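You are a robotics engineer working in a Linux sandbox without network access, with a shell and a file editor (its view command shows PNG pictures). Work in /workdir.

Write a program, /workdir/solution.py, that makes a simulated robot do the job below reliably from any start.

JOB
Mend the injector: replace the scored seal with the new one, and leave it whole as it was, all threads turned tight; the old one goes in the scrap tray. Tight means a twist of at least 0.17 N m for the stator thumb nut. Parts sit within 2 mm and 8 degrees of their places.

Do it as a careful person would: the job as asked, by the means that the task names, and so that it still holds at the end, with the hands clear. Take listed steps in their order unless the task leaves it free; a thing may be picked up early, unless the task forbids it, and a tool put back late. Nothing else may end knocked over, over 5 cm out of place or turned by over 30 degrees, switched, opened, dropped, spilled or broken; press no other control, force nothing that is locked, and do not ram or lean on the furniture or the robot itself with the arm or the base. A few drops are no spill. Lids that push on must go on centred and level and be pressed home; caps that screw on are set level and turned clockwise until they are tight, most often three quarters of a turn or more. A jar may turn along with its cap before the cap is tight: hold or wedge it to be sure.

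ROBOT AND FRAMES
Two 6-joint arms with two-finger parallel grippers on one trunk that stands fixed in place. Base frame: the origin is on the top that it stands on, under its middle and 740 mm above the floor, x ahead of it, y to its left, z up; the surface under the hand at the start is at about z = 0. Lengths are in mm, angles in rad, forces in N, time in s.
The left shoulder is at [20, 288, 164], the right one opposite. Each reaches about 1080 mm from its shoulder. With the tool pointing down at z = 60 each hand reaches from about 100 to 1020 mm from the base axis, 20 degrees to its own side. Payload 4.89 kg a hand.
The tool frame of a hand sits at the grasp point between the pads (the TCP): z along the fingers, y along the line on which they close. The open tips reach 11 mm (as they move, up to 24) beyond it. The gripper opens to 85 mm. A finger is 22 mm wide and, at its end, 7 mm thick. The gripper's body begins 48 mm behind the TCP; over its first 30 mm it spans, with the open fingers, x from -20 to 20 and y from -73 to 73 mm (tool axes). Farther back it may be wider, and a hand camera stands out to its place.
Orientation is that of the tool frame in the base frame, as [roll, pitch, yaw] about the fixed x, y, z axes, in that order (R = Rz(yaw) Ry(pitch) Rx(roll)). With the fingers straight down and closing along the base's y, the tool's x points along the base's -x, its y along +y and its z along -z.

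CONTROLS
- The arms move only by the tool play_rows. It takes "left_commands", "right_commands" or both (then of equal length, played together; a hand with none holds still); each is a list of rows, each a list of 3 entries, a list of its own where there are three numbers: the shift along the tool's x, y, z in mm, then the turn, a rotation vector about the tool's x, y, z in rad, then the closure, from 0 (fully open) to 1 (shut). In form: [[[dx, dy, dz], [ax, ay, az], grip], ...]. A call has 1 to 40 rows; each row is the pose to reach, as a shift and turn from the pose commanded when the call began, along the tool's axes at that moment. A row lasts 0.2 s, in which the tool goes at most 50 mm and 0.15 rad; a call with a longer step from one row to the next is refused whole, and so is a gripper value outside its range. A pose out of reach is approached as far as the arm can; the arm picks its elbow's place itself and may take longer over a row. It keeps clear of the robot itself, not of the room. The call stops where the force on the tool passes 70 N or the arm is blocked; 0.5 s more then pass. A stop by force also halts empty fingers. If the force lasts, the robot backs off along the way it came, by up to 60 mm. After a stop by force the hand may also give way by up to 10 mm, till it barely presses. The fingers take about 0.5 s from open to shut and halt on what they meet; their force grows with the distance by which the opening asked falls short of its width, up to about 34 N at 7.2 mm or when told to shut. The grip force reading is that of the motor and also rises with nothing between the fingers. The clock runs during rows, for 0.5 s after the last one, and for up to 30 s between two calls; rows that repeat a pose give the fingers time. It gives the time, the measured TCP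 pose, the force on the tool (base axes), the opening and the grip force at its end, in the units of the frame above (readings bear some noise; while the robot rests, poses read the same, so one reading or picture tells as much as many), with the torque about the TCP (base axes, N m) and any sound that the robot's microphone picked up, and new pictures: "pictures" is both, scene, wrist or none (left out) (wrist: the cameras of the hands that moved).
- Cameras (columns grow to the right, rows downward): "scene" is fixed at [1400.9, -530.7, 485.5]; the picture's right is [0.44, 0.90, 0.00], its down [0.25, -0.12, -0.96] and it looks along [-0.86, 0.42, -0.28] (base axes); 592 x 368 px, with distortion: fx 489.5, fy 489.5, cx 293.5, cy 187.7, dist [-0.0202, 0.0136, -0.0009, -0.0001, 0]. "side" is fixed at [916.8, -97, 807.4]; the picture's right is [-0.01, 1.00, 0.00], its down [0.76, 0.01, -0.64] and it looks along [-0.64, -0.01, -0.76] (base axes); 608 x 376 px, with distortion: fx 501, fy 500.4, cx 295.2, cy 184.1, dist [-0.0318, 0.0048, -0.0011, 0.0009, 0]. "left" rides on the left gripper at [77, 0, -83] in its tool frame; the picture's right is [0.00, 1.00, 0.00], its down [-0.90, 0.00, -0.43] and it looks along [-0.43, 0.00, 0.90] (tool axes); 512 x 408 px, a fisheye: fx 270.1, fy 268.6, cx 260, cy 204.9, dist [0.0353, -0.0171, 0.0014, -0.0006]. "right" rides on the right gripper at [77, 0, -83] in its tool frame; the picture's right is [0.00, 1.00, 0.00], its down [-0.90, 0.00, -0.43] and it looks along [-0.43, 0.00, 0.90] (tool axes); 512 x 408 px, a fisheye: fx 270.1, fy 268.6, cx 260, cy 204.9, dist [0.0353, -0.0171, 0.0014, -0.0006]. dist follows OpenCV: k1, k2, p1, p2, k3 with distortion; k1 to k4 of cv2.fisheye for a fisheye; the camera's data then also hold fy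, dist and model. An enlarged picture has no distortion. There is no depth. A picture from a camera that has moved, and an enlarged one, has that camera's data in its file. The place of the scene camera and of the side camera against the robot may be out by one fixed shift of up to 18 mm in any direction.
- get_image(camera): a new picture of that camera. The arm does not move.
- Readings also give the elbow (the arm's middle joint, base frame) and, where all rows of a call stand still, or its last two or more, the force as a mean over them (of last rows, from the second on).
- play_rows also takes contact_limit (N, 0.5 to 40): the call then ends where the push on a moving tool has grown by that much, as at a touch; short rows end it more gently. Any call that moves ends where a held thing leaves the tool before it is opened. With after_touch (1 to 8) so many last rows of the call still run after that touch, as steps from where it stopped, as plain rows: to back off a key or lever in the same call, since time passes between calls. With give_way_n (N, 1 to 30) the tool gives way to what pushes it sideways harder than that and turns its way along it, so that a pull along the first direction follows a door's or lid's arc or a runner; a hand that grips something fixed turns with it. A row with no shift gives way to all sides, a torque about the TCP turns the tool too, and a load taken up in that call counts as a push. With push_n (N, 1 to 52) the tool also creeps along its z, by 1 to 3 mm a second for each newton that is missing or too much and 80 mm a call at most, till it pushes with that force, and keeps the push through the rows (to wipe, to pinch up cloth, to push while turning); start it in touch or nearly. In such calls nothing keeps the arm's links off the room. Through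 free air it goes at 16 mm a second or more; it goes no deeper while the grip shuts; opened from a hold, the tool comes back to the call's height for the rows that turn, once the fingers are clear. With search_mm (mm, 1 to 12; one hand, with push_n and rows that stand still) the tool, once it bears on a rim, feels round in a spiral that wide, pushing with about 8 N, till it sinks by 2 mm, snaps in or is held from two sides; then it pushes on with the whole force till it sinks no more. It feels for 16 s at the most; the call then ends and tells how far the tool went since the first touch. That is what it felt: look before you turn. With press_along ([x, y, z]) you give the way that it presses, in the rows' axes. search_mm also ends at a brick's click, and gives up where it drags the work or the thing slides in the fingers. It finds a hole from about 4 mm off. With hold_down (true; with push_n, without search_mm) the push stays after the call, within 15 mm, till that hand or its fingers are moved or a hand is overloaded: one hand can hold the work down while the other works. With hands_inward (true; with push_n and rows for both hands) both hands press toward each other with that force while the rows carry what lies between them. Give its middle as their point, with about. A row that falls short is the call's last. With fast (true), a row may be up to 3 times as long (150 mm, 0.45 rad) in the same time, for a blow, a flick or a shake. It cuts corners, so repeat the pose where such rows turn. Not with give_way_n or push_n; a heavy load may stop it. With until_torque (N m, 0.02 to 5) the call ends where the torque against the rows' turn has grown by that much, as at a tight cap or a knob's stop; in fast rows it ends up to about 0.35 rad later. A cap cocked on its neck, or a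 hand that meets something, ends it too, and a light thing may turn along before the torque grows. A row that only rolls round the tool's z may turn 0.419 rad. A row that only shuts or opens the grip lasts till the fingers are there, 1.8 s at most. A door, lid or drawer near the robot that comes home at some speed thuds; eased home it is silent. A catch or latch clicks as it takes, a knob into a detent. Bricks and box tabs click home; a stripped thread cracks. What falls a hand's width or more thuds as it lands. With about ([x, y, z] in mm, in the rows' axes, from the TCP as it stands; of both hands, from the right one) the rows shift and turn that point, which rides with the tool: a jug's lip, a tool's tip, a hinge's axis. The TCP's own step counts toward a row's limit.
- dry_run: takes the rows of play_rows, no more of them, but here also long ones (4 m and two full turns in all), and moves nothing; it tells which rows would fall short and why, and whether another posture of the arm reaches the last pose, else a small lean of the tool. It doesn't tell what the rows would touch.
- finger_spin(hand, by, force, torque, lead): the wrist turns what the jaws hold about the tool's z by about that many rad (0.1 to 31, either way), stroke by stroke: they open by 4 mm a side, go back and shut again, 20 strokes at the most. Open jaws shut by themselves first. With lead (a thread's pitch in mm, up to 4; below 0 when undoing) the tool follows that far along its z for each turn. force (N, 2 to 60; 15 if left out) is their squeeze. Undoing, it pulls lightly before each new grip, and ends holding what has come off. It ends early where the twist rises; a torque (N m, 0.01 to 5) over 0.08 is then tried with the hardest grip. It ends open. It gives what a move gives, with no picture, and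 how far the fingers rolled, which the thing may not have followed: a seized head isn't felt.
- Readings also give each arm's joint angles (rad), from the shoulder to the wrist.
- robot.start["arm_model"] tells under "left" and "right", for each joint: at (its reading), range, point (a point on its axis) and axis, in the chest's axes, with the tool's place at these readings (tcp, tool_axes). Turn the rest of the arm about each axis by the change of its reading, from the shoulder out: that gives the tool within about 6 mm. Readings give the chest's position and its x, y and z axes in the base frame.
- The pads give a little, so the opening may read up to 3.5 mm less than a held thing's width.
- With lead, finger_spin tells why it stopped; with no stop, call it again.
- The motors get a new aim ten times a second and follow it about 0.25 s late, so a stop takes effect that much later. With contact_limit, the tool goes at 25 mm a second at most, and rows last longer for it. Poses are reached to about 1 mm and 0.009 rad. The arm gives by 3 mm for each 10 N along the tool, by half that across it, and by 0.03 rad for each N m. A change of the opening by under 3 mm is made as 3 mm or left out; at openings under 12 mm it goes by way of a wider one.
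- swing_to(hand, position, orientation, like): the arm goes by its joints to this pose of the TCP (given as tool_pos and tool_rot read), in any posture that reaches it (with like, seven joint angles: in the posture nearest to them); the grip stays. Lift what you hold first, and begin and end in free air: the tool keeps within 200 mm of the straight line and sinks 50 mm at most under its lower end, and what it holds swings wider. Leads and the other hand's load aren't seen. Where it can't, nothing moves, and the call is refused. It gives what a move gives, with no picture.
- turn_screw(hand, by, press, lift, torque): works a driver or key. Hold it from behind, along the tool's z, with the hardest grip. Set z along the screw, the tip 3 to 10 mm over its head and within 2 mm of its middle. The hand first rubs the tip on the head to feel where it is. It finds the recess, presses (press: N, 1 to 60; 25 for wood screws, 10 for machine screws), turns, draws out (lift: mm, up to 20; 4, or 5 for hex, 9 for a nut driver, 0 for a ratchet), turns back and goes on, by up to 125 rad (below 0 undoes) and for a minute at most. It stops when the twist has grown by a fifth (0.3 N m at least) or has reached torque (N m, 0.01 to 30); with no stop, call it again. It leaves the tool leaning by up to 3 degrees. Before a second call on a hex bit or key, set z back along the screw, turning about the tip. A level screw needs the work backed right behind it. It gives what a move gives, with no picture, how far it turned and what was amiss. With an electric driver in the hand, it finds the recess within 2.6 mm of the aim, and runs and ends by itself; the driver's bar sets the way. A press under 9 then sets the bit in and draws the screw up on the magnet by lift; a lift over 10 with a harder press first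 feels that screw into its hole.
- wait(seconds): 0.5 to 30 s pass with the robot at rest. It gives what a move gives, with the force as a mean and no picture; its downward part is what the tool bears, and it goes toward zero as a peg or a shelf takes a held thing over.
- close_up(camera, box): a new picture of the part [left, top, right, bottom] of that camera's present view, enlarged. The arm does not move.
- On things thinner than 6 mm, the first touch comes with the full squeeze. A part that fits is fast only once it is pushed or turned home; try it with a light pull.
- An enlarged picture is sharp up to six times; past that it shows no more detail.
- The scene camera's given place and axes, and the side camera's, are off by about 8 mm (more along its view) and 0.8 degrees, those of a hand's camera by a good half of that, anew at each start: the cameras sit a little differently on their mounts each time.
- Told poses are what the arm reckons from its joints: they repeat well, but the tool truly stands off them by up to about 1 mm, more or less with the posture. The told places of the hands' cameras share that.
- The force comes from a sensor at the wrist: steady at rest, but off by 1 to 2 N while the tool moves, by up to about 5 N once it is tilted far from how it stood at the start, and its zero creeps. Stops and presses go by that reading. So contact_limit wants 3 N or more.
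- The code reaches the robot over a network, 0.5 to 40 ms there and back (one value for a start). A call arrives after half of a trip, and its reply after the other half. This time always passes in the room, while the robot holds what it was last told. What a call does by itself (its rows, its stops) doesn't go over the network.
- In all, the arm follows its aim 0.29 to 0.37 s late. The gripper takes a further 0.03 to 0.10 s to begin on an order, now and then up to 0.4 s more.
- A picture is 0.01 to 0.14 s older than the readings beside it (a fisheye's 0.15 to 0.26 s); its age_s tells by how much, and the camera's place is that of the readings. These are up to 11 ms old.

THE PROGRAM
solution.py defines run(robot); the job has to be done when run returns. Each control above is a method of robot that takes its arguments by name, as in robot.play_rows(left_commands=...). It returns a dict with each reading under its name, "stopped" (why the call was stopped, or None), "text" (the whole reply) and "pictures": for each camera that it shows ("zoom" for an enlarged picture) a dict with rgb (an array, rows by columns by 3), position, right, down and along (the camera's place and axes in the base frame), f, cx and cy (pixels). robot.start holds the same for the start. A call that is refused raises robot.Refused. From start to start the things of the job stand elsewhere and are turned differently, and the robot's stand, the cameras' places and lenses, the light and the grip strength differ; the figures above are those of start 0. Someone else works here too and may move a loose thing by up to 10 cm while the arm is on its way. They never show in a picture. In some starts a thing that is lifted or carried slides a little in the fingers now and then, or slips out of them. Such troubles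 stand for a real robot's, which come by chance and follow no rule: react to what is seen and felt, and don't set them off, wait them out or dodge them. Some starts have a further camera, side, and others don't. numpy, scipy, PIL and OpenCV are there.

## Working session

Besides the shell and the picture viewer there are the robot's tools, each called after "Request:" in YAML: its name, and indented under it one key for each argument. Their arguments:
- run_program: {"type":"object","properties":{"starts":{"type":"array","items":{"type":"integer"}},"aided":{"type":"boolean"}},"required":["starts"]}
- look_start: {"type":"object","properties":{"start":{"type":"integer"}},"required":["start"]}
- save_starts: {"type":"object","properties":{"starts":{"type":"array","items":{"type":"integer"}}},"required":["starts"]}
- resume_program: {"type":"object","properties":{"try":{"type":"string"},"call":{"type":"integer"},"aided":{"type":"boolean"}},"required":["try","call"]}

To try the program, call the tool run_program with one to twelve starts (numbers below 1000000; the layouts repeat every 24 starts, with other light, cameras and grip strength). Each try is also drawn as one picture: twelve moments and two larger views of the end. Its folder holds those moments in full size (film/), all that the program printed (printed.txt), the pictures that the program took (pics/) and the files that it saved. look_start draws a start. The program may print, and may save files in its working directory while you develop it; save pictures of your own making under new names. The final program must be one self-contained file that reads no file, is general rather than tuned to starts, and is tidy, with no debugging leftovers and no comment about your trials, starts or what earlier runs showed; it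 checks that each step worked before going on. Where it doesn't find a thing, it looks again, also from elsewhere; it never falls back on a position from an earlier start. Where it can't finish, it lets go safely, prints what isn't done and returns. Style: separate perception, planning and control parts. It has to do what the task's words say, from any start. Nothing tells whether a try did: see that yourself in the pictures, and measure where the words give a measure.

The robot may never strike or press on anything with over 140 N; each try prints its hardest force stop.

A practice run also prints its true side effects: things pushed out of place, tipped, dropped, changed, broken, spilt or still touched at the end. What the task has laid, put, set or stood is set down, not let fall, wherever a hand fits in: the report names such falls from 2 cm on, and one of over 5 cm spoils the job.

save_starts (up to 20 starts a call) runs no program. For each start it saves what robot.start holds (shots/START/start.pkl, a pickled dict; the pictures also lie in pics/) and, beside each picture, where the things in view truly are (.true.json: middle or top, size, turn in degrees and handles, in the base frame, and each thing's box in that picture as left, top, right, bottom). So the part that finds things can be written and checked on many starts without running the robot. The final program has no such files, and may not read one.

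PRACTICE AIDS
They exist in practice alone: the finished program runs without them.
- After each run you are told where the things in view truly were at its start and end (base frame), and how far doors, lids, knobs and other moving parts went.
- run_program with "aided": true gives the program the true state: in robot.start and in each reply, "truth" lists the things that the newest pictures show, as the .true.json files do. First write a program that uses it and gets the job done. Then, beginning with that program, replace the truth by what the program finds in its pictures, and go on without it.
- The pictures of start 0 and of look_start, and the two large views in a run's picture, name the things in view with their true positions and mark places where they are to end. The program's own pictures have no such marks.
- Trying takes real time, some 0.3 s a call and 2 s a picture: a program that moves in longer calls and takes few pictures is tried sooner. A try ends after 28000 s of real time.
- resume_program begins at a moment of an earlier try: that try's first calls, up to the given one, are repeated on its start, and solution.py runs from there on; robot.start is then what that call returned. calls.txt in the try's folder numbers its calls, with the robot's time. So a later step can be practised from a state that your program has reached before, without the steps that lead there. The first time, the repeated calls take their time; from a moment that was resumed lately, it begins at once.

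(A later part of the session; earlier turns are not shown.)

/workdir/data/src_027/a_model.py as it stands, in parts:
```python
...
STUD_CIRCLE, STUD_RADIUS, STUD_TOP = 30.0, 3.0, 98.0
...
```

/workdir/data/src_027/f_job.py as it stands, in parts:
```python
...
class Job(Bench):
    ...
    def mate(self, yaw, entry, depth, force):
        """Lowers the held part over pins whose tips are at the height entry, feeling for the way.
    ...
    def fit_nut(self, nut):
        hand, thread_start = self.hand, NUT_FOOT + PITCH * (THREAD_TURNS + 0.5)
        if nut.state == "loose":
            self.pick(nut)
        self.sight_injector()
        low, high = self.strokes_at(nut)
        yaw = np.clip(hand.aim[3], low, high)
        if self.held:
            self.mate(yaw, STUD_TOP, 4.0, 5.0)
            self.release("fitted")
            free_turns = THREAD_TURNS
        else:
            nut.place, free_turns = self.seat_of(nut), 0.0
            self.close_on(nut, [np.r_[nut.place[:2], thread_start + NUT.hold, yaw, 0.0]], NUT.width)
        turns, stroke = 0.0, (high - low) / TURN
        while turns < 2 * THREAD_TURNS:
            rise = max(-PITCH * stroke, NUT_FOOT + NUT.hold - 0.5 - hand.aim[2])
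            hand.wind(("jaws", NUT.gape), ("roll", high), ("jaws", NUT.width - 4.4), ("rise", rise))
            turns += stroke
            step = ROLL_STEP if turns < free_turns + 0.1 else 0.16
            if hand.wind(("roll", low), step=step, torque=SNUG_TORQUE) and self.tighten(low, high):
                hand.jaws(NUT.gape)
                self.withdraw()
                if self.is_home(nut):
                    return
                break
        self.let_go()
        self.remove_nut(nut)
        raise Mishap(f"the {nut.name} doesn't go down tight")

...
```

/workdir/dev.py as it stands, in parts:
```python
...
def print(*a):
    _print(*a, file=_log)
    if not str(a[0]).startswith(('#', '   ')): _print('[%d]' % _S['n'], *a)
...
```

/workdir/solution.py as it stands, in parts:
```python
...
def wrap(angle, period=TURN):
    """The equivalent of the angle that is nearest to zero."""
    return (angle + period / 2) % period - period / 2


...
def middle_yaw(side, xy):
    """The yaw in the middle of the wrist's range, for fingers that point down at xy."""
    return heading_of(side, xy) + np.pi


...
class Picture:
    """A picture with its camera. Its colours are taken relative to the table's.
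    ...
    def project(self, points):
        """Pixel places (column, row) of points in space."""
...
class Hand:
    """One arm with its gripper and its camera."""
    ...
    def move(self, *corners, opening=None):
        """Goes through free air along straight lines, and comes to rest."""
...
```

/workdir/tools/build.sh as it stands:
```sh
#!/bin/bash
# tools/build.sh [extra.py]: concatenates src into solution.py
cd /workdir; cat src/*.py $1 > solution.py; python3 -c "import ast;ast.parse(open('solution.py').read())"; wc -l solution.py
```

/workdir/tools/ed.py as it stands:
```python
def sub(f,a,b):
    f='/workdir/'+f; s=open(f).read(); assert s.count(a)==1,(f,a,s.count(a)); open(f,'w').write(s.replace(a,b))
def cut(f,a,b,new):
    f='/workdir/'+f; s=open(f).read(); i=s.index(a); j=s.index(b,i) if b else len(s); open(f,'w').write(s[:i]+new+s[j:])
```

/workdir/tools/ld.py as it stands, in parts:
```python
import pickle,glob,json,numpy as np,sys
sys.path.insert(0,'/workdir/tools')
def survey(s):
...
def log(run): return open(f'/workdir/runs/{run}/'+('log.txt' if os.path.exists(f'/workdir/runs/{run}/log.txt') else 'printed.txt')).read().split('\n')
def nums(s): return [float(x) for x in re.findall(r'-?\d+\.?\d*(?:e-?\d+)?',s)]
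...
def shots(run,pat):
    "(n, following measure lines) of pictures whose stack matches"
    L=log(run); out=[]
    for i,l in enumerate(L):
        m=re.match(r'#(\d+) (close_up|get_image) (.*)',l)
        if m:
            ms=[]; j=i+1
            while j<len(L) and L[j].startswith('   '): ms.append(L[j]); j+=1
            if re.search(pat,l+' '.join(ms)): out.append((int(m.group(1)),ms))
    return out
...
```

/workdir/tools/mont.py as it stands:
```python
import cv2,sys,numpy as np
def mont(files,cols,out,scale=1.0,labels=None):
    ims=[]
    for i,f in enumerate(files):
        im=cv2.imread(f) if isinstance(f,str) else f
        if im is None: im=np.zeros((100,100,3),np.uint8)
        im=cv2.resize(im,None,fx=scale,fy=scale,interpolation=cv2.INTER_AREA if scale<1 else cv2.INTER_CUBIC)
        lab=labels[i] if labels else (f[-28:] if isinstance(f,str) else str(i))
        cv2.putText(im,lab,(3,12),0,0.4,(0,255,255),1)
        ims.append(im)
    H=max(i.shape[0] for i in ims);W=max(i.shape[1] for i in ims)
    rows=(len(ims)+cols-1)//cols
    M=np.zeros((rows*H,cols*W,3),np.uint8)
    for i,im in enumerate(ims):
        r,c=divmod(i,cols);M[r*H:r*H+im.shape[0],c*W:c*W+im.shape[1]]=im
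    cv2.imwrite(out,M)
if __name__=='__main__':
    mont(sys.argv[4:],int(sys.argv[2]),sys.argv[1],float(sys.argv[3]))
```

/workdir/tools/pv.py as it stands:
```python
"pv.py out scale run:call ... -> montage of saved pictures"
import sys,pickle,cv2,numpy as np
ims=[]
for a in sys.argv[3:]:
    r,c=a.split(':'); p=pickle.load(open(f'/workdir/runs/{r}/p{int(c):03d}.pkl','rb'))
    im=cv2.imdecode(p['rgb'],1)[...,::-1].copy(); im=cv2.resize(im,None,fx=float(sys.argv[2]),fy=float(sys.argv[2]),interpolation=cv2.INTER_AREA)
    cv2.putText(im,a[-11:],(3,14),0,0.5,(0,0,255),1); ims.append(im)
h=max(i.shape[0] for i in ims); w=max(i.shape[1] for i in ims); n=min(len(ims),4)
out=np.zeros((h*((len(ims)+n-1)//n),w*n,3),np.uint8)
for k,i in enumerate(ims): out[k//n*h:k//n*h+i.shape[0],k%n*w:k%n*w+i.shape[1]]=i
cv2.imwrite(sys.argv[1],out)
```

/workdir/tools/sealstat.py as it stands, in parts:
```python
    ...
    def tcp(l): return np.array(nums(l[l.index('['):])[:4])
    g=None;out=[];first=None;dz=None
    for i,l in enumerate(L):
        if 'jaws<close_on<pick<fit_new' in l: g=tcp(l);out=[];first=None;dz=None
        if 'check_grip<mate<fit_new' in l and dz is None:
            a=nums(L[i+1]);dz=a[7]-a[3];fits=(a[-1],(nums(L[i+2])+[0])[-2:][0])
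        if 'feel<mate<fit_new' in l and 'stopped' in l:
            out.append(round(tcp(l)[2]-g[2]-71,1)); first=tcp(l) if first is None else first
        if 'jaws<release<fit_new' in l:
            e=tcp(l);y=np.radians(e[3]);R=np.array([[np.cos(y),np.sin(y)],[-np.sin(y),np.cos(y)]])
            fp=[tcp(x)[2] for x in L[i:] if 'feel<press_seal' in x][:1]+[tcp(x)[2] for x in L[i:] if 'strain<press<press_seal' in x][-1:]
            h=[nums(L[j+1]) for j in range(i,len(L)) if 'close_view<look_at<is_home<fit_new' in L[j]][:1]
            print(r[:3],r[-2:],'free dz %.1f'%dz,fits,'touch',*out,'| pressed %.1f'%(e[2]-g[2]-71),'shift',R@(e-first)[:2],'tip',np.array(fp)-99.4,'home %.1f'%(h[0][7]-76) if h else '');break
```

```bash
cd /workdir && cat > /tmp/st.py <<'E'
import sys; sys.path.insert(0,'/workdir/tools')
from ld import *
for r in sorted(glob.glob('runs/02[67]_start*')):
    r=r.split('/')[1]; L=log(r); b=None; out=[]; nm=0
    for i,l in enumerate(L):
        if 'sight_injector<fit_stator' in l and 'close_up' in l: b=nums(L[i+1].split('->')[1])[:2]
        if b and 'sight_injector<fit_nut' in l and 'close_up' in l and 'PORT' in L[i+1]: out.append(np.linalg.norm(np.subtract(nums(L[i+1].split('->')[1])[:2],b)))
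        nm+= 'check_grip<mate<fit_nut' in l
    print(r,np.array(out),'nut touches',nm, 'stator touches',sum('check_grip<mate<fit_stator' in l for l in L),'seal',sum('check_grip<mate<fit_new' in l for l in L),'pushes',sum('wind<tighten' in l for l in L)//2)
E
python3 /tmp/st.py
```

```text
026_start39 [0.77 0.85 0.53] nut touches 8 stator touches 1 seal 18 pushes 9
026_start40 [0.17 0.23 0.35 0.35] nut touches 7 stator touches 1 seal 1 pushes 9
026_start42 [] nut touches 0 stator touches 0 seal 0 pushes 0
026_start48 [0.4  0.3  0.63 0.09] nut touches 4 stator touches 1 seal 1 pushes 8
026_start49 [0.45 0.24 0.18] nut touches 3 stator touches 1 seal 1 pushes 9
026_start50 [0.62 0.64 0.64] nut touches 11 stator touches 1 seal 1 pushes 9
026_start51 [0.54 0.41 0.81] nut touches 3 stator touches 1 seal 1 pushes 9
026_start52 [0.57 0.6  0.59] nut touches 3 stator touches 1 seal 1 pushes 9
026_start53 [0.45 0.36 0.65] nut touches 5 stator touches 2 seal 1 pushes 9
026_start54 [0.19 0.22 0.22] nut touches 3 stator touches 1 seal 1 pushes 10
026_start55 [0.96 0.83 0.78] nut touches 3 stator touches 1 seal 1 pushes 9
026_start56 [1.09 0.61 0.34] nut touches 3 stator touches 1 seal 1 pushes 9
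027_start57 [0.23 0.39 0.1 ] nut touches 3 stator touches 1 seal 1 pushes 9
027_start58 [0.22 1.19 0.67] nut touches 3 stator touches 1 seal 1 pushes 9
027_start59 [0.19 0.35 0.38] nut touches 6 stator touches 1 seal 1 pushes 9
027_start60 [0.82 1.01 0.99] nut touches 10 stator touches 1 seal 1 pushes 9
027_start61 [0.14 0.44 0.27] nut touches 6 stator touches 1 seal 1 pushes 10
027_start62 [0.86 1.13 1.98] nut touches 4 stator touches 3 seal 1 pushes 9
027_start63 [0.33 0.29 0.25] nut touches 3 stator touches 1 seal 1 pushes 9
027_start64 [0.83 0.79 0.68] nut touches 3 stator touches 4 seal 1 pushes 9
027_start65 [0.51 0.65 0.63] nut touches 3 stator touches 1 seal 1 pushes 9
027_start66 [0.75 0.94 0.71] nut touches 3 stator touches 1 seal 1 pushes 9
027_start67 [0.58 0.54 0.54] nut touches 6 stator touches 1 seal 1 pushes 9
027_start68 [0.58 0.52 0.69] nut touches 3 stator touches 1 seal 1 pushes 9
```

```bash
cd /workdir && for s in 027_start60 027_start61 027_start67 027_start64; do echo $s; grep -E "feel<mate<fit_(nut|stator)" runs/$s/log.txt | grep stopped | sed -E 's/ Tz.*//; s/^#//' | cut -c1-100; done
```

```text
027_start60
289 581 l feel<mate<fit_stator [189.4, 171.6, 110.1] 83 F [-0.4, -0.6, -5.5]
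314 608 l feel<mate<fit_nut [212.3, 151.9, 131.7] 82 F [0.1, -0.4, 1.2]
363 721 l feel<mate<fit_nut [192.7, 199.3, 139.1] 114 F [-0.5, -1.6, -0.5]
369 728 l feel<mate<fit_nut [194.3, 199.5, 140.4] 114 F [-0.1, -0.5, 0.7]
373 733 l feel<mate<fit_nut [192.1, 201.1, 140.6] 114 F [0.2, 0.0, 0.6]
377 738 l feel<mate<fit_nut [192.4, 198.8, 132.9] 114 F [0.4, -0.2, 0.9]
422 844 l feel<mate<fit_nut [161.5, 158.1, 138.7] 95 F [-0.6, -0.7, 0.1]
428 851 l feel<mate<fit_nut [163.7, 158.5, 140.5] 95 F [-0.1, -0.5, 0.9]
434 858 l feel<mate<fit_nut [160.7, 160.7, 140.3] 95 F [-0.5, -0.6, 1.2]
440 865 l feel<mate<fit_nut [161.4, 157.3, 138.5] 95 F [0.0, -0.5, 0.0]
446 872 l feel<mate<fit_nut [160.5, 158.2, 132.7] 95 F [0.1, -0.5, 0.8]
027_start61
213 475 r feel<mate<fit_stator [157.6, 51.5, 110.2] 26 F [0.0, 0.2, -4.5]
237 502 r feel<mate<fit_nut [130.5, 66.6, 132.5] 31 F [0.6, 0.3, 1.2]
286 614 r feel<mate<fit_nut [154.1, 20.7, 138.7] -152 F [-0.4, 0.4, -0.4]
291 620 r feel<mate<fit_nut [156.1, 20.1, 140.6] -152 F [0.2, 0.5, 1.4]
297 628 r feel<mate<fit_nut [153.1, 20.8, 138.7] -152 F [1.7, -0.9, -0.5]
301 633 r feel<mate<fit_nut [153.1, 19.7, 133.1] -152 F [0.3, 0.9, 1.5]
349 750 r feel<mate<fit_nut [182.3, 62.8, 132.8] -173 F [0.1, 0.0, 1.3]
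027_start67
219 480 r feel<mate<fit_stator [166.1, 183.4, 109.8] -33 F [-0.7, 0.0, -5.1]
244 508 r feel<mate<fit_nut [190.1, 167.9, 139.2] -40 F [-0.4, -0.3, -0.5]
248 512 r feel<mate<fit_nut [192.1, 168.0, 140.3] -40 F [-0.1, 0.0, 0.1]
252 517 r feel<mate<fit_nut [190.0, 169.1, 139.7] -40 F [0.2, -1.2, 0.4]
256 522 r feel<mate<fit_nut [189.1, 167.7, 132.7] -40 F [0.2, 0.5, 0.2]
304 636 r feel<mate<fit_nut [165.3, 213.6, 132.7] -170 F [0.5, 1.4, -0.3]
350 741 r feel<mate<fit_nut [136.8, 169.5, 132.7] -138 F [-0.1, 3.5, -0.9]
027_start64
228 471 r feel<mate<fit_stator [134.3, 45.1, 143.5] 179 F [-1.1, -0.6, -5.1]
232 476 r feel<mate<fit_stator [134.7, 45.3, 144.4] 179 F [-0.5, -0.5, -4.3]
238 483 r feel<mate<fit_stator [134.1, 46.4, 145.0] 179 F [-1.1, 0.1, -4.4]
243 492 r feel<mate<fit_stator [133.4, 44.1, 109.8] 179 F [-0.2, -1.0, -4.7]
271 522 r feel<mate<fit_nut [105.3, 45.2, 132.8] 176 F [-0.2, -0.8, 1.0]
318 628 r feel<mate<fit_nut [151.0, 18.4, 132.8] -145 F [-0.2, -0.3, 1.4]
363 735 r feel<mate<fit_nut [151.5, 70.5, 133.0] -164 F [0.0, -0.2, 1.4]
```

```bash
cd /workdir && python3 - <<'E'
import sys; sys.path.insert(0,'/workdir/tools')
from ed import *
sub('src/f_job.py','self.mate(yaw, STUD_TOP, 4.0, 5.0)','self.mate(yaw, STUD_TOP, 4.0, 9.0)')
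E
python3 tools/faults.py && cp /tmp/st.py tools/touches.py
```

```text
2058 solution.py
```

Request:
run_program:
  starts: [69,70,71,72,73,74,75,76,77,78,79,80]

```text
start 69: the program ran to its end; ended at 952 s after 468 calls; force stops 0; side effects: none; picture: runs/028_start69/film.png
truly, at the start (base frame, mm): new seal middle [260.0, -291.0, 4.0], turned 0.0 degrees; valve stator middle [267.0, -130.0, 81.0], turned -85.0 degrees; stator thumb nut middle [296.0, -127.0, 99.0], turned -85.0 degrees; stator thumb nut middle [249.0, -105.0, 99.0], turned -85.0 degrees; stator thumb nut middle [254.0, -157.0, 99.0], turned -85.0 degrees; scrap top [237.0, 88.0, 4.0], turned -85.0 degrees; leaflet middle [547.0, -219.0, 133.0], turned -99.0 degrees; lint free wipes box middle [696.0, -542.0, 35.0], turned -78.0 degrees; amber bottle middle [619.0, 304.0, 50.0], turned -94.0 degrees; injector body middle [267.0, -130.0, 49.0], turned -85.0 degrees; amber bottle middle [712.0, -827.0, 88.0], turned -4.0 degrees
truly, at the end (base frame, mm): new seal middle [266.0, -130.0, 71.0], turned -85.0 degrees; valve stator middle [266.0, -130.0, 81.0], turned -85.0 degrees; stator thumb nut middle [296.0, -127.0, 99.0], turned -142.0 degrees; stator thumb nut middle [249.0, -105.0, 99.0], turned 75.0 degrees; stator thumb nut middle [254.0, -157.0, 99.0], turned 72.0 degrees; scored seal middle [234.0, 83.0, 8.0], turned -77.0 degrees; scrap top [237.0, 88.0, 4.0], turned -85.0 degrees; injector body middle [266.0, -130.0, 49.0], turned -85.0 degrees; leaflet middle [547.0, -219.0, 133.0], turned -99.0 degrees; scrap tray middle [237.0, 88.0, 13.0], turned -85.0 degrees
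[49] Trying again: the left hand didn't get there: stopped in row 6 (left hand): the held thing left the tool; the commanded pose is now the measured one.
[234] Trying again: the new seal isn't between the fingers.
[464] The injector is mended, and the old seal is in the scrap tray.
[468] real 1352 cpu 21

start 70: the program ran to its end; ended at 798 s after 373 calls; force stops 0; side effects: none; picture: runs/028_start70/film.png
truly, at the start (base frame, mm): new seal middle [47.0, 171.0, 4.0], turned -163.0 degrees; valve stator middle [137.0, 17.0, 81.0], turned 103.0 degrees; stator thumb nut middle [107.0, 10.0, 99.0], turned 103.0 degrees; stator thumb nut middle [157.0, -5.0, 99.0], turned 103.0 degrees; stator thumb nut middle [146.0, 45.0, 99.0], turned 103.0 degrees; scrap top [195.0, -196.0, 4.0], turned 103.0 degrees
truly, at the end (base frame, mm): new seal middle [137.0, 17.0, 71.0], turned -137.0 degrees; valve stator middle [137.0, 17.0, 81.0], turned 103.0 degrees; stator thumb nut middle [107.0, 10.0, 99.0], turned -117.0 degrees; stator thumb nut middle [157.0, -6.0, 99.0], turned -121.0 degrees; stator thumb nut middle [146.0, 45.0, 99.0], turned -98.0 degrees; scored seal middle [200.0, -200.0, 8.0], turned -63.0 degrees; scrap top [195.0, -196.0, 4.0], turned 103.0 degrees; injector body middle [137.0, 17.0, 49.0], turned 103.0 degrees; scrap tray middle [195.0, -196.0, 13.0], turned 103.0 degrees; leaflet middle [-204.0, -55.0, 133.0], turned 97.0 degrees
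[369] The injector is mended, and the old seal is in the scrap tray.
[373] real 1182 cpu 13

start 71: the program ran to its end; ended at 805 s after 370 calls; force stops 0; side effects: none; picture: runs/028_start71/film.png
truly, at the start (base frame, mm): new seal middle [81.0, -124.0, 4.0], turned -112.0 degrees; valve stator middle [221.0, -124.0, 81.0], turned -59.0 degrees; stator thumb nut middle [247.0, -108.0, 99.0], turned -59.0 degrees; stator thumb nut middle [195.0, -109.0, 99.0], turned -59.0 degrees; stator thumb nut middle [222.0, -154.0, 99.0], turned -59.0 degrees; scrap top [98.0, 59.0, 4.0], turned -59.0 degrees; leaflet middle [409.0, -58.0, 133.0], turned -63.0 degrees; injector body middle [221.0, -124.0, 49.0], turned -59.0 degrees
truly, at the end (base frame, mm): new seal middle [221.0, -124.0, 71.0], turned -59.0 degrees; valve stator middle [221.0, -125.0, 81.0], turned -59.0 degrees; stator thumb nut middle [247.0, -108.0, 99.0], turned 78.0 degrees; stator thumb nut middle [195.0, -109.0, 99.0], turned 110.0 degrees; stator thumb nut middle [222.0, -154.0, 99.0], turned 99.0 degrees; scored seal middle [102.0, 59.0, 8.0], turned -108.0 degrees; scrap top [98.0, 59.0, 4.0], turned -59.0 degrees; injector body middle [221.0, -124.0, 49.0], turned -59.0 degrees; leaflet middle [409.0, -58.0, 133.0], turned -63.0 degrees; scrap tray middle [98.0, 59.0, 13.0], turned -59.0 degrees
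[366] The injector is mended, and the old seal is in the scrap tray.
[370] real 1220 cpu 13

start 72: the program ran to its end; ended at 818 s after 373 calls; force stops 0; side effects: none; picture: runs/028_start72/film.png
truly, at the start (base frame, mm): new seal middle [217.0, 36.0, 4.0], turned 21.0 degrees; valve stator middle [317.0, -105.0, 81.0], turned 142.0 degrees; stator thumb nut middle [299.0, -128.0, 99.0], turned 142.0 degrees; stator thumb nut middle [347.0, -109.0, 99.0], turned 142.0 degrees; stator thumb nut middle [306.0, -77.0, 99.0], turned 142.0 degrees; scrap top [497.0, -231.0, 4.0], turned 142.0 degrees; leaflet middle [242.0, -275.0, 133.0], turned 131.0 degrees; scrap tray middle [497.0, -231.0, 13.0], turned 142.0 degrees; injector body middle [317.0, -105.0, 49.0], turned 142.0 degrees; amber bottle middle [394.0, -658.0, 50.0], turned 133.0 degrees
truly, at the end (base frame, mm): new seal middle [317.0, -104.0, 71.0], turned 22.0 degrees; valve stator middle [316.0, -104.0, 81.0], turned 143.0 degrees; stator thumb nut middle [298.0, -128.0, 99.0], turned -54.0 degrees; stator thumb nut middle [346.0, -108.0, 99.0], turned -68.0 degrees; stator thumb nut middle [305.0, -76.0, 99.0], turned -61.0 degrees; scored seal middle [499.0, -236.0, 8.0], turned -16.0 degrees; scrap top [497.0, -231.0, 4.0], turned 142.0 degrees; injector body middle [317.0, -104.0, 49.0], turned 142.0 degrees; leaflet middle [242.0, -275.0, 133.0], turned 131.0 degrees; scrap tray middle [497.0, -231.0, 13.0], turned 142.0 degrees
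[369] The injector is mended, and the old seal is in the scrap tray.
[373] real 1234 cpu 13

start 73: the program ran to its end; ended at 795 s after 368 calls; force stops 0; side effects: none; picture: runs/028_start73/film.png
truly, at the start (base frame, mm): new seal middle [46.0, 156.0, 4.0], turned 132.0 degrees; valve stator middle [119.0, 44.0, 81.0], turned 98.0 degrees; stator thumb nut middle [89.0, 40.0, 99.0], turned 98.0 degrees; stator thumb nut middle [138.0, 21.0, 99.0], turned 98.0 degrees; stator thumb nut middle [130.0, 72.0, 99.0], turned 98.0 degrees; scrap top [160.0, -172.0, 4.0], turned 98.0 degrees
truly, at the end (base frame, mm): new seal middle [119.0, 44.0, 71.0], turned 98.0 degrees; valve stator middle [119.0, 44.0, 81.0], turned 98.0 degrees; stator thumb nut middle [89.0, 40.0, 99.0], turned -119.0 degrees; stator thumb nut middle [138.0, 21.0, 99.0], turned -110.0 degrees; stator thumb nut middle [130.0, 72.0, 99.0], turned -105.0 degrees; scored seal middle [158.0, -177.0, 8.0], turned 94.0 degrees; scrap top [160.0, -172.0, 4.0], turned 98.0 degrees; injector body middle [119.0, 45.0, 49.0], turned 98.0 degrees; leaflet middle [-163.0, 31.0, 133.0], turned 98.0 degrees; scrap tray middle [160.0, -172.0, 13.0], turned 98.0 degrees
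[364] The injector is mended, and the old seal is in the scrap tray.
[368] real 1220 cpu 14

start 74: the program ran to its end; ended at 814 s after 366 calls; force stops 0; side effects: none; picture: runs/028_start74/film.png
truly, at the start (base frame, mm): new seal middle [156.0, -247.0, 4.0], turned 120.0 degrees; valve stator middle [168.0, -128.0, 81.0], turned -89.0 degrees; stator thumb nut middle [198.0, -127.0, 99.0], turned -89.0 degrees; stator thumb nut middle [153.0, -102.0, 99.0], turned -89.0 degrees; stator thumb nut middle [154.0, -154.0, 99.0], turned -89.0 degrees; scrap top [154.0, 92.0, 4.0], turned -89.0 degrees; leaflet middle [397.0, -215.0, 133.0], turned -83.0 degrees; lint free wipes box middle [568.0, -569.0, 35.0], turned -82.0 degrees; amber bottle middle [549.0, 281.0, 50.0], turned -98.0 degrees; injector body middle [168.0, -128.0, 49.0], turned -89.0 degrees; amber bottle middle [564.0, -854.0, 88.0], turned -8.0 degrees; chemical jar middle [435.0, -867.0, 43.0], turned 8.0 degrees; scrap tray middle [154.0, 92.0, 13.0], turned -89.0 degrees
truly, at the end (base frame, mm): new seal middle [168.0, -127.0, 71.0], turned 31.0 degrees; valve stator middle [167.0, -127.0, 81.0], turned -89.0 degrees; stator thumb nut middle [198.0, -127.0, 99.0], turned 51.0 degrees; stator thumb nut middle [152.0, -101.0, 99.0], turned 71.0 degrees; stator thumb nut middle [154.0, -153.0, 99.0], turned 74.0 degrees; scored seal middle [152.0, 88.0, 8.0], turned -85.0 degrees; scrap top [154.0, 92.0, 4.0], turned -89.0 degrees; injector body middle [168.0, -127.0, 49.0], turned -89.0 degrees; leaflet middle [397.0, -215.0, 133.0], turned -83.0 degrees; scrap tray middle [154.0, 92.0, 13.0], turned -89.0 degrees
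[362] The injector is mended, and the old seal is in the scrap tray.
[366] real 1224 cpu 14

start 75: the program ran to its end; ended at 812 s after 381 calls; force stops 0; side effects: none; picture: runs/028_start75/film.png
truly, at the start (base frame, mm): new seal middle [275.0, -210.0, 4.0], turned -161.0 degrees; valve stator middle [177.0, -44.0, 81.0], turned -58.0 degrees; stator thumb nut middle [202.0, -28.0, 99.0], turned -58.0 degrees; stator thumb nut middle [150.0, -30.0, 99.0], turned -58.0 degrees; stator thumb nut middle [178.0, -74.0, 99.0], turned -58.0 degrees; scrap top [52.0, 137.0, 4.0], turned -58.0 degrees; leaflet middle [506.0, 39.0, 133.0], turned -43.0 degrees; lint free wipes box middle [746.0, -221.0, 35.0], turned -51.0 degrees; chemical jar middle [782.0, -545.0, 43.0], turned 39.0 degrees
truly, at the end (base frame, mm): new seal middle [177.0, -44.0, 71.0], turned -178.0 degrees; valve stator middle [177.0, -44.0, 81.0], turned -58.0 degrees; stator thumb nut middle [202.0, -28.0, 99.0], turned 111.0 degrees; stator thumb nut middle [150.0, -30.0, 99.0], turned 107.0 degrees; stator thumb nut middle [178.0, -74.0, 99.0], turned 101.0 degrees; scored seal middle [52.0, 134.0, 8.0], turned -82.0 degrees; scrap top [52.0, 137.0, 4.0], turned -58.0 degrees; injector body middle [177.0, -44.0, 49.0], turned -58.0 degrees; scrap tray middle [52.0, 137.0, 13.0], turned -58.0 degrees; leaflet middle [506.0, 39.0, 133.0], turned -43.0 degrees
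[377] The injector is mended, and the old seal is in the scrap tray.
[381] real 1205 cpu 14

start 76: the program ran to its end; ended at 875 s after 401 calls; force stops 0; side effects: none; picture: runs/028_start76/film.png
truly, at the start (base frame, mm): new seal middle [178.0, 211.0, 4.0], turned -123.0 degrees; valve stator middle [85.0, 135.0, 81.0], turned 96.0 degrees; stator thumb nut middle [55.0, 132.0, 99.0], turned 96.0 degrees; stator thumb nut middle [103.0, 111.0, 99.0], turned 96.0 degrees; stator thumb nut middle [97.0, 163.0, 99.0], turned 96.0 degrees; scrap top [118.0, -82.0, 4.0], turned 96.0 degrees; injector body middle [85.0, 135.0, 49.0], turned 96.0 degrees; scrap tray middle [118.0, -82.0, 13.0], turned 96.0 degrees
truly, at the end (base frame, mm): new seal middle [86.0, 135.0, 71.0], turned -145.0 degrees; valve stator middle [86.0, 135.0, 81.0], turned 95.0 degrees; stator thumb nut middle [56.0, 132.0, 99.0], turned -117.0 degrees; stator thumb nut middle [103.0, 111.0, 99.0], turned -109.0 degrees; stator thumb nut middle [98.0, 162.0, 99.0], turned -117.0 degrees; scored seal middle [118.0, -82.0, 8.0], turned 105.0 degrees; scrap top [118.0, -82.0, 4.0], turned 96.0 degrees; injector body middle [86.0, 135.0, 49.0], turned 96.0 degrees; leaflet middle [-190.0, 222.0, 133.0], turned 94.0 degrees; scrap tray middle [118.0, -82.0, 13.0], turned 96.0 degrees
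[163] Trying again: the new seal isn't between the fingers.
[397] The injector is mended, and the old seal is in the scrap tray.
[401] real 1292 cpu 15

start 77: the program ran to its end; ended at 879 s after 420 calls; force stops 0; side effects: none; picture: runs/028_start77/film.png
truly, at the start (base frame, mm): new seal middle [375.0, 110.0, 4.0], turned -176.0 degrees; valve stator middle [339.0, -60.0, 81.0], turned 123.0 degrees; stator thumb nut middle [314.0, -76.0, 99.0], turned 123.0 degrees; stator thumb nut middle [366.0, -73.0, 99.0], turned 123.0 degrees; stator thumb nut middle [337.0, -30.0, 99.0], turned 123.0 degrees; scrap top [468.0, -238.0, 4.0], turned 123.0 degrees; leaflet middle [151.0, -244.0, 133.0], turned 127.0 degrees; injector body middle [339.0, -60.0, 49.0], turned 123.0 degrees; scrap tray middle [468.0, -238.0, 13.0], turned 123.0 degrees
truly, at the end (base frame, mm): new seal middle [338.0, -59.0, 71.0], turned -117.0 degrees; valve stator middle [339.0, -59.0, 81.0], turned 123.0 degrees; stator thumb nut middle [313.0, -76.0, 99.0], turned -68.0 degrees; stator thumb nut middle [365.0, -73.0, 99.0], turned -83.0 degrees; stator thumb nut middle [337.0, -29.0, 99.0], turned -73.0 degrees; scored seal middle [468.0, -243.0, 8.0], turned -17.0 degrees; scrap top [468.0, -238.0, 4.0], turned 123.0 degrees; injector body middle [338.0, -59.0, 49.0], turned 123.0 degrees; leaflet middle [151.0, -244.0, 133.0], turned 127.0 degrees; scrap tray middle [468.0, -238.0, 13.0], turned 123.0 degrees
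[121] Trying again: stopped in row 18 (left hand): the held thing left the tool; the commanded pose is now the measured one.
[305] Trying again: the left hand didn't get there: stopped in row 5 (left hand): the held thing left the tool; the commanded pose is now the measured one.
[416] The injector is mended, and the old seal is in the scrap tray.
[420] real 1272 cpu 17

start 78: the program ran to its end; ended at 832 s after 364 calls; force stops 0; side effects: none; picture: runs/028_start78/film.png
truly, at the start (base frame, mm): new seal middle [146.0, 50.0, 4.0], turned 63.0 degrees; valve stator middle [124.0, -80.0, 81.0], turned 134.0 degrees; stator thumb nut middle [102.0, -101.0, 99.0], turned 134.0 degrees; stator thumb nut middle [153.0, -89.0, 99.0], turned 134.0 degrees; stator thumb nut middle [117.0, -51.0, 99.0], turned 134.0 degrees; scrap top [284.0, -232.0, 4.0], turned 134.0 degrees; scrap tray middle [284.0, -232.0, 13.0], turned 134.0 degrees; amber bottle middle [120.0, -639.0, 50.0], turned 125.0 degrees; injector body middle [124.0, -80.0, 49.0], turned 134.0 degrees
truly, at the end (base frame, mm): new seal middle [124.0, -81.0, 71.0], turned 14.0 degrees; valve stator middle [123.0, -80.0, 81.0], turned 133.0 degrees; stator thumb nut middle [102.0, -101.0, 99.0], turned -55.0 degrees; stator thumb nut middle [152.0, -89.0, 99.0], turned -66.0 degrees; stator thumb nut middle [116.0, -51.0, 99.0], turned -70.0 degrees; scored seal middle [286.0, -233.0, 8.0], turned 162.0 degrees; scrap top [284.0, -232.0, 4.0], turned 134.0 degrees; injector body middle [124.0, -81.0, 49.0], turned 134.0 degrees; leaflet middle [-126.0, -163.0, 133.0], turned 122.0 degrees; scrap tray middle [284.0, -232.0, 13.0], turned 134.0 degrees
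[360] The injector is mended, and the old seal is in the scrap tray.
[364] real 1174 cpu 12

start 79: the program ran to its end; ended at 940 s after 488 calls; force stops 0; side effects: none; picture: runs/028_start79/film.png
truly, at the start (base frame, mm): new seal middle [507.0, 19.0, 4.0], turned 104.0 degrees; valve stator middle [317.0, 94.0, 81.0], turned 34.0 degrees; stator thumb nut middle [300.0, 119.0, 99.0], turned 34.0 degrees; stator thumb nut middle [304.0, 67.0, 99.0], turned 34.0 degrees; stator thumb nut middle [347.0, 97.0, 99.0], turned 34.0 degrees; scrap top [141.0, -38.0, 4.0], turned 34.0 degrees; leaflet middle [279.0, 345.0, 133.0], turned 42.0 degrees; injector body middle [317.0, 94.0, 49.0], turned 34.0 degrees
truly, at the end (base frame, mm): new seal middle [317.0, 95.0, 71.0], turned 34.0 degrees; valve stator middle [318.0, 94.0, 81.0], turned 34.0 degrees; stator thumb nut middle [300.0, 119.0, 99.0], turned 175.0 degrees; stator thumb nut middle [369.0, 242.0, 12.0], turned -25.0 degrees; stator thumb nut middle [303.0, -59.0, 15.0], turned -147.0 degrees; scored seal middle [146.0, -38.0, 8.0], turned 39.0 degrees; scrap top [141.0, -38.0, 4.0], turned 34.0 degrees; leaflet middle [279.0, 345.0, 133.0], turned 42.0 degrees; injector body middle [317.0, 94.0, 49.0], turned 34.0 degrees
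[241] Trying again: the first nut has slid in the fingers.
[316] Trying again: the right hand didn't get there: stopped in row 4 (right hand): the held thing left the tool; the commanded pose is now the measured one.
[348] Trying again: the second nut isn't between the fingers.
[372] Trying again: the second nut isn't between the fingers.
[394] Trying again: the second nut isn't between the fingers.
[416] Trying again: the second nut isn't between the fingers.
[440] Trying again: the second nut isn't between the fingers.
[462] Trying again: the second nut isn't between the fingers.
[484] Giving up: the second nut isn't between the fingers. Not done: screw the second nut tight; screw the third nut tight.
[488] real 1150 cpu 26

start 80: the program ran to its end; ended at 841 s after 384 calls; force stops 0; side effects: none; picture: runs/028_start80/film.png
truly, at the start (base frame, mm): new seal middle [187.0, -298.0, 4.0], turned -11.0 degrees; valve stator middle [268.0, -105.0, 81.0], turned -80.0 degrees; stator thumb nut middle [298.0, -100.0, 99.0], turned -80.0 degrees; stator thumb nut middle [249.0, -82.0, 99.0], turned -80.0 degrees; stator thumb nut middle [258.0, -133.0, 99.0], turned -80.0 degrees; scrap top [222.0, 110.0, 4.0], turned -80.0 degrees; leaflet middle [576.0, -173.0, 133.0], turned -89.0 degrees; lint free wipes box middle [727.0, -484.0, 35.0], turned -73.0 degrees; chemical jar middle [638.0, -798.0, 43.0], turned 17.0 degrees; amber bottle middle [765.0, -767.0, 88.0], turned 1.0 degrees
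truly, at the end (base frame, mm): new seal middle [269.0, -105.0, 71.0], turned -81.0 degrees; valve stator middle [269.0, -106.0, 81.0], turned -81.0 degrees; stator thumb nut middle [298.0, -100.0, 99.0], turned 72.0 degrees; stator thumb nut middle [250.0, -82.0, 99.0], turned 82.0 degrees; stator thumb nut middle [258.0, -133.0, 99.0], turned 65.0 degrees; scored seal middle [223.0, 107.0, 8.0], turned -74.0 degrees; scrap top [222.0, 110.0, 4.0], turned -80.0 degrees; injector body middle [269.0, -105.0, 49.0], turned -81.0 degrees; leaflet middle [576.0, -173.0, 133.0], turned -89.0 degrees; scrap tray middle [222.0, 110.0, 13.0], turned -80.0 degrees
[380] The injector is mended, and the old seal is in the scrap tray.
[384] real 1263 cpu 14
```

```bash
cd /workdir; tools/lg 028_start79 313 374 190 | sed -E 's/<retrieve<recover//; s/ Tz.* w / w /; s/<views_around<small_part_lie<examine<locate//' | cut -c1-170; sed -i 's/02\[67\]/028/' /tmp/st.py; python3 /tmp/st.py
```

```text
#313 650 r jaws<close_on<pick<fit_nut [440.4, 181.7, 42.4] -166 F [0.3, -0.3, 0.8] w 23.0 34.9
#314 651 r move<withdraw<pick<fit_nut [440.3, 181.3, 180.5] -166 F [-0.1, 0.3, -0.7] w 23.0 35.3
#316 653 r move<travel<look_at<sight_injector<fit_nut [387.4, 129.7, 179.9] -166 F [0.1, 1.0, 0.2] w 14.4 0.1 heard: thud | stopped in row 4 (right hand): the held thing 
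Trying again: the right hand didn't get there: stopped in row 4 (right hand): the held thing left the tool; the commanded pose is now the measured one.
#317 654 r strain<let_go<recover [387.3, 129.6, 179.9] -166 F [0.2, 1.1, 0.8] w 14.4 0.0
#318 655 r jaws<release<let_go<recover [387.3, 129.6, 179.9] -166 F [-0.1, 1.1, 0.4] w 34.3 0.0
#319 656 r feel<let_go<recover [387.3, 129.6, 179.9] -166 F [-0.2, 1.3, 0.4] w 34.3 0.0
#321 658 r move<travel<look_at<sight_injector [360.8, 104.9, 180.1] -166 F [0.9, 0.2, -0.5] w 34.3 0.1
#322 close_up close_view<look_at<sight_injector
   measure PORT_MARKS guess [317.12  94.12   0.6 ] 100.0 -> [317.1   94.03   0.6  100.  ] [0. 0.] fit 1.00
#324 662 r move<travel<look_at [380.0, 153.4, 200.0] 107 F [0.1, 0.2, 0.4] w 34.3 0.0
#325 close_up close_view<look_at
#327 666 r move<travel<search<locate [386.4, 131.1, 332.3] -139 F [-0.3, 0.3, -0.6] w 34.3 0.1
#328 667 r move<travel<search<locate [387.7, 129.7, 339.7] -133 F [0.0, -0.1, -0.7] w 34.3 0.0
#329 get_image wide_view<search<locate
#331 672 r move<travel<look_at [280.7, 152.3, 199.9] 114 F [0.0, 0.2, 0.1] w 34.3 0.0
#332 close_up close_view<look_at
#334 674 r move<travel<look_at [354.5, 254.3, 199.8] 114 F [0.2, 0.1, 0.9] w 34.3 0.0
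#335 close_up close_view<look_at
#337 678 r move<travel<look_at [350.2, 213.4, 200.3] -133 F [-0.3, 0.8, 0.2] w 34.3 0.1
#338 680 r move<travel<look_at [350.7, 211.7, 199.9] -126 F [-0.5, 0.3, -0.2] w 34.3 0.1
#339 close_up close_view<look_at
#341 684 r move<travel<look_at [387.6, 228.6, 200.0] -12 F [-0.4, 0.4, 0.0] w 34.3 0.1
#342 685 r move<travel<look_at [389.3, 228.6, 200.1] -5 F [0.1, -0.2, 1.1] w 34.3 0.1
#343 close_up close_view<look_at
   fit_shape blob [365.  237.5  10. ] -> [364.3  233.8   11.18] [-0.43 -0.9  -0.01] 0.9623866635074259
#345 691 r move<travel<close_on<seize [362.7, 230.1, 179.7] -116 F [0.0, 0.6, 1.0] w 34.3 0.0
#346 693 r move<settle<close_on<seize [362.4, 230.5, 65.9] -116 F [0.4, 0.1, 1.0] w 34.3 0.1
#347 696 r feel<close_on<seize [362.6, 230.9, 36.9] -116 F [1.8, 2.8, 1.8] w 34.3 0.1 stopped in row 10 (right hand): the force on the tool changed by as much as wa
#348 696 r jaws<close_on<seize [362.2, 231.1, 37.0] -115 F [3.2, 4.4, 2.2] w 34.3 0.0
Trying again: the second nut isn't between the fingers.
#349 698 r strain<let_go<recover [362.2, 231.1, 37.0] -115 F [3.3, 4.1, 1.9] w 34.3 0.0
#350 704 r feel<let_go<recover [362.3, 229.6, 180.4] -116 F [0.6, 0.2, 0.1] w 34.3 0.1
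#352 706 r move<travel<look_at<sight_injector [336.1, 134.5, 180.2] -116 F [0.3, 0.9, -0.6] w 34.3 0.0
#353 close_up close_view<look_at<sight_injector
   measure PORT_MARKS guess [317.1   94.03   0.6 ] 100.0 -> [317.05  94.     0.6  100.  ] [0. 0.] fit 1.00
#355 711 r move<travel<look_at [389.2, 231.6, 199.8] -5 F [-0.2, -0.7, 0.3] w 34.3 0.0
#356 close_up close_view<look_at
#358 715 r move<travel<look_at [351.2, 214.5, 200.1] -119 F [-0.2, 0.7, 0.8] w 34.3 0.1
#359 716 r move<travel<look_at [348.9, 213.7, 200.5] -126 F [0.7, -0.1, 0.3] w 34.3 0.1
#360 close_up close_view<look_at
#362 721 r move<travel<look_at [353.5, 254.4, 200.1] 121 F [-0.2, 0.5, -0.3] w 34.3 0.0
#363 722 r move<travel<look_at [354.1, 256.8, 200.1] 114 F [-0.5, -0.2, 0.8] w 34.3 0.1
#364 close_up close_view<look_at
   fit_shape blob [364.3 236.8  10. ] -> [364.6  233.85  10.43] [-0.42 -0.91 -0.01] 0.9651391489998152
#366 728 r move<travel<close_on<seize [361.4, 233.8, 183.0] -135 F [0.4, 0.0, 0.5] w 34.3 0.1
#367 729 r move<travel<close_on<seize [363.0, 230.1, 180.4] -115 F [0.8, 1.1, 1.2] w 34.3 0.0
#368 731 r move<settle<close_on<seize [362.2, 229.9, 66.1] -115 F [0.4, 0.3, 1.3] w 34.3 0.0
#369 732 r move<settle<close_on<seize [363.5, 230.3, 66.2] -115 F [0.3, 0.6, 1.5] w 34.3 0.0
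#370 734 r move<settle<close_on<seize [363.4, 230.3, 66.2] -115 F [0.5, 0.7, 1.3] w 34.3 0.0
#371 736 r feel<close_on<seize [362.7, 230.6, 38.7] -115 F [1.4, 2.2, 1.5] w 34.3 0.1 stopped in row 10 (right hand): the force on the tool changed by as much as wa
#372 737 r jaws<close_on<seize [362.8, 230.7, 39.1] -115 F [0.8, 2.0, 1.2] w 34.3 0.1
Trying again: the second nut isn't between the fingers.
#373 738 r strain<let_go<recover [362.7, 230.6, 39.2] -115 F [1.3, 1.5, 1.6] w 34.3 0.0
#374 745 r feel<let_go<recover [362.9, 229.9, 180.4] -115 F [0.4, 0.5, 0.6] w 34.3 0.1
028_start69 [0.12 0.69 0.8 ] nut touches 3 stator touches 1 seal 1 pushes 9
028_start70 [0.22 0.49 0.64] nut touches 3 stator touches 1 seal 1 pushes 9
028_start71 [0.62 0.67 0.92] nut touches 3 stator touches 1 seal 1 pushes 9
028_start72 [0.14 0.28 0.48] nut touches 3 stator touches 1 seal 1 pushes 9
028_start73 [0.34 0.1  0.25] nut touches 3 stator touches 1 seal 1 pushes 9
028_start74 [0.59 0.3  0.29] nut touches 3 stator touches 1 seal 1 pushes 9
028_start75 [0.99 0.54 0.27] nut touches 5 stator touches 1 seal 1 pushes 9
028_start76 [0.41 0.35 0.51] nut touches 3 stator touches 1 seal 1 pushes 9
028_start77 [0.21 0.31 0.61] nut touches 3 stator touches 1 seal 1 pushes 9
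028_start78 [1.09 0.97 1.05] nut touches 3 stator touches 1 seal 1 pushes 9
028_start79 [0.29 0.32] nut touches 5 stator touches 1 seal 1 pushes 3
028_start80 [0.07 0.08 0.04] nut touches 4 stator touches 3 seal 2 pushes 9
```

```bash
cd /workdir && python3 tools/pv.py /tmp/a.png 0.8 028_start79:329 028_start79:335 028_start79:339 028_start79:343; ls runs/028_start79 | grep -v pkl | head; ls runs/028_start79/film | head -20
```

```text
calls.txt
film
film.png
log.txt
pics
printed.txt
solution.py
00_0s.png
01_39s.png
02_64s.png
03_116s.png
04_172s.png
05_222s.png
06_317s.png
07_394s.png
08_546s.png
09_756s.png
10_844s.png
11_940s.png
```

View /tmp/a.png

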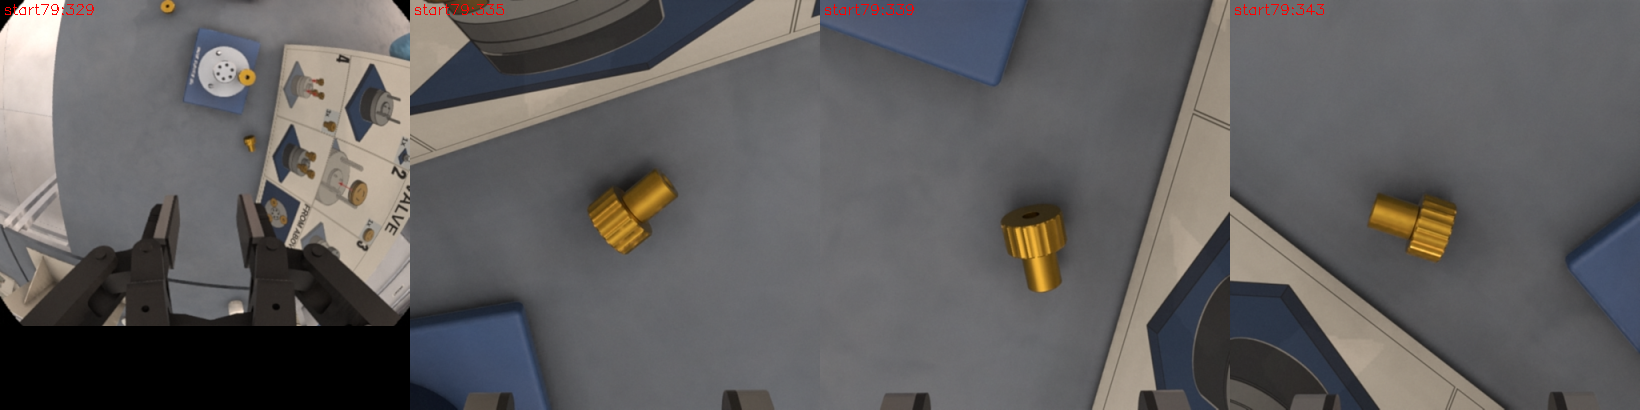

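View /workdir/runs/028_start79/film.png

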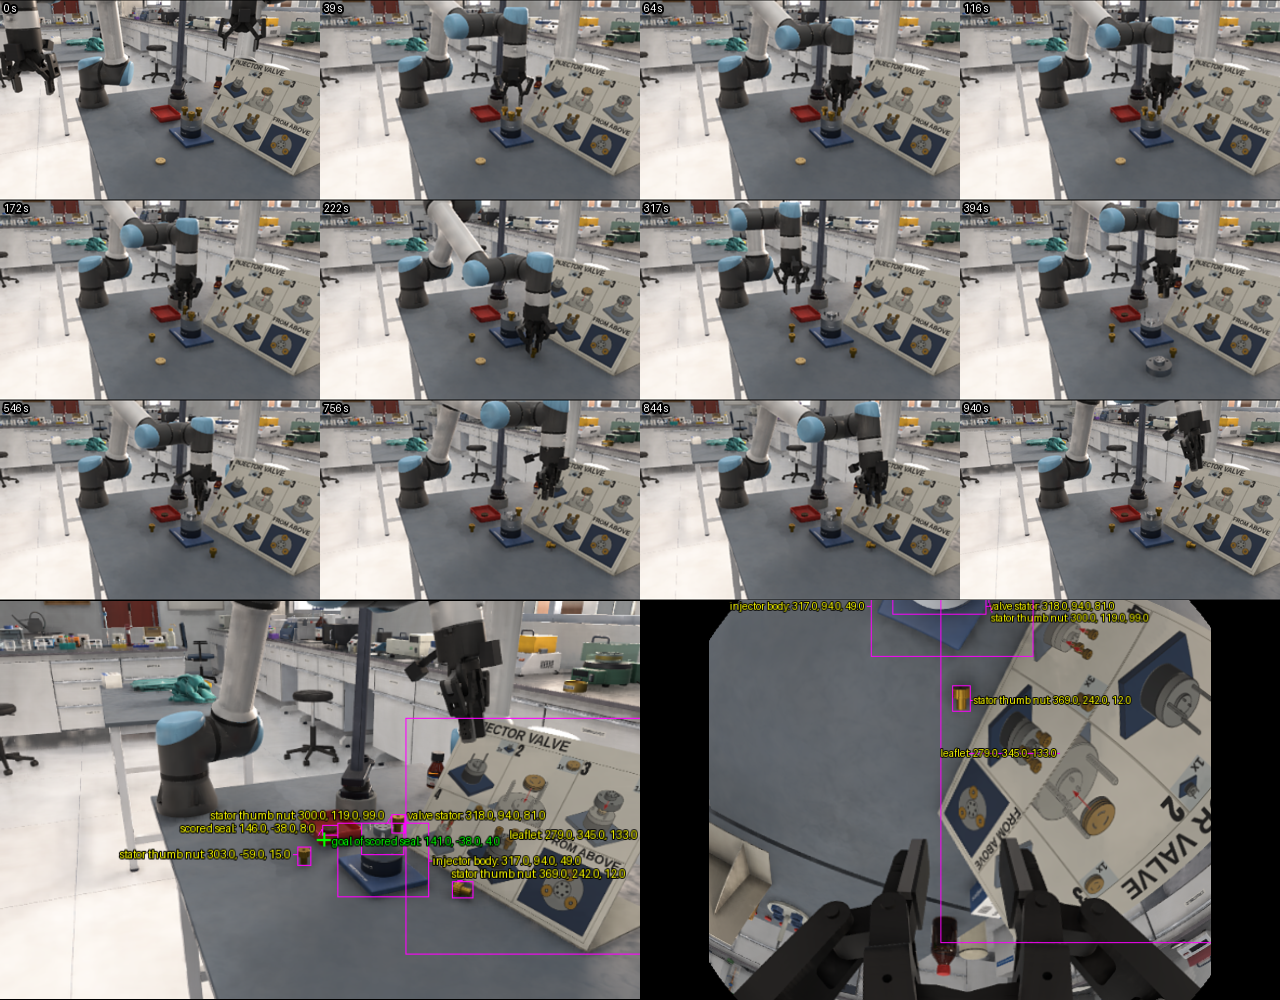

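```bash
cd /workdir && sed -n '345,349p' runs/028_start79/calls.txt | cut -c1-300; cat > probe3.py <<'E'

import pickle
def run(robot):
    h=Hand(robot,'left'); out=[]
    cam=robot.start['pictures']['scene']
    P=Picture(cam,table=np.zeros(3))
    p0=np.r_[700,0,330.]
    look=np.arctan2(*(p0-cam['position'])[1::-1])
    for yaw in (look+np.pi/2, look, look-np.pi/2):
        m=middle_yaw('left',p0); yaw=m+wrap(yaw-m)
        h.move(np.r_[p0,yaw,0.0])
        u=P.project(p0+[0,0,70]).astype(int)
        r=robot.close_up(camera='scene',box=[int(u[0]-75),int(max(u[1]-75,0)),int(u[0]+75),int(u[1]+75)])
        out.append((r['pictures']['zoom'],h.pose))
    pickle.dump(out,open('cam.pkl','wb'))
E
cp solution.py /tmp/sol028.py; tools/build.sh probe3.py
```

```text
345 691.0 s play_rows
346 692.9 s play_rows
347 695.6 s play_rows
348 696.5 s play_rows
349 697.8 s play_rows
2004 solution.py
```

Request:
run_program:
  starts: [0]
  aided: true

```text
start 0: the program ran to its end; ended at 10 s after 6 calls; force stops 0; side effects: none; picture: runs/029_start0/film.png
truly, at the start (base frame, mm): new seal middle [217.0, 36.0, 4.0], turned 21.0 degrees; valve stator middle [317.0, -105.0, 81.0], turned 142.0 degrees; stator thumb nut middle [299.0, -128.0, 99.0], turned 142.0 degrees; stator thumb nut middle [347.0, -109.0, 99.0], turned 142.0 degrees; stator thumb nut middle [306.0, -77.0, 99.0], turned 142.0 degrees; scrap top [497.0, -231.0, 4.0], turned 142.0 degrees; leaflet middle [242.0, -275.0, 133.0], turned 131.0 degrees; scrap tray middle [497.0, -231.0, 13.0], turned 142.0 degrees; injector body middle [317.0, -105.0, 49.0], turned 142.0 degrees
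truly, at the end (base frame, mm): new seal middle [217.0, 36.0, 4.0], turned 21.0 degrees; valve stator middle [317.0, -105.0, 81.0], turned 142.0 degrees; stator thumb nut middle [299.0, -128.0, 99.0], turned 142.0 degrees; stator thumb nut middle [347.0, -109.0, 99.0], turned 142.0 degrees; stator thumb nut middle [306.0, -77.0, 99.0], turned 142.0 degrees; scrap top [497.0, -231.0, 4.0], turned 142.0 degrees; leaflet middle [242.0, -275.0, 133.0], turned 131.0 degrees; scrap tray middle [497.0, -231.0, 13.0], turned 142.0 degrees; injector body middle [317.0, -105.0, 49.0], turned 142.0 degrees
```

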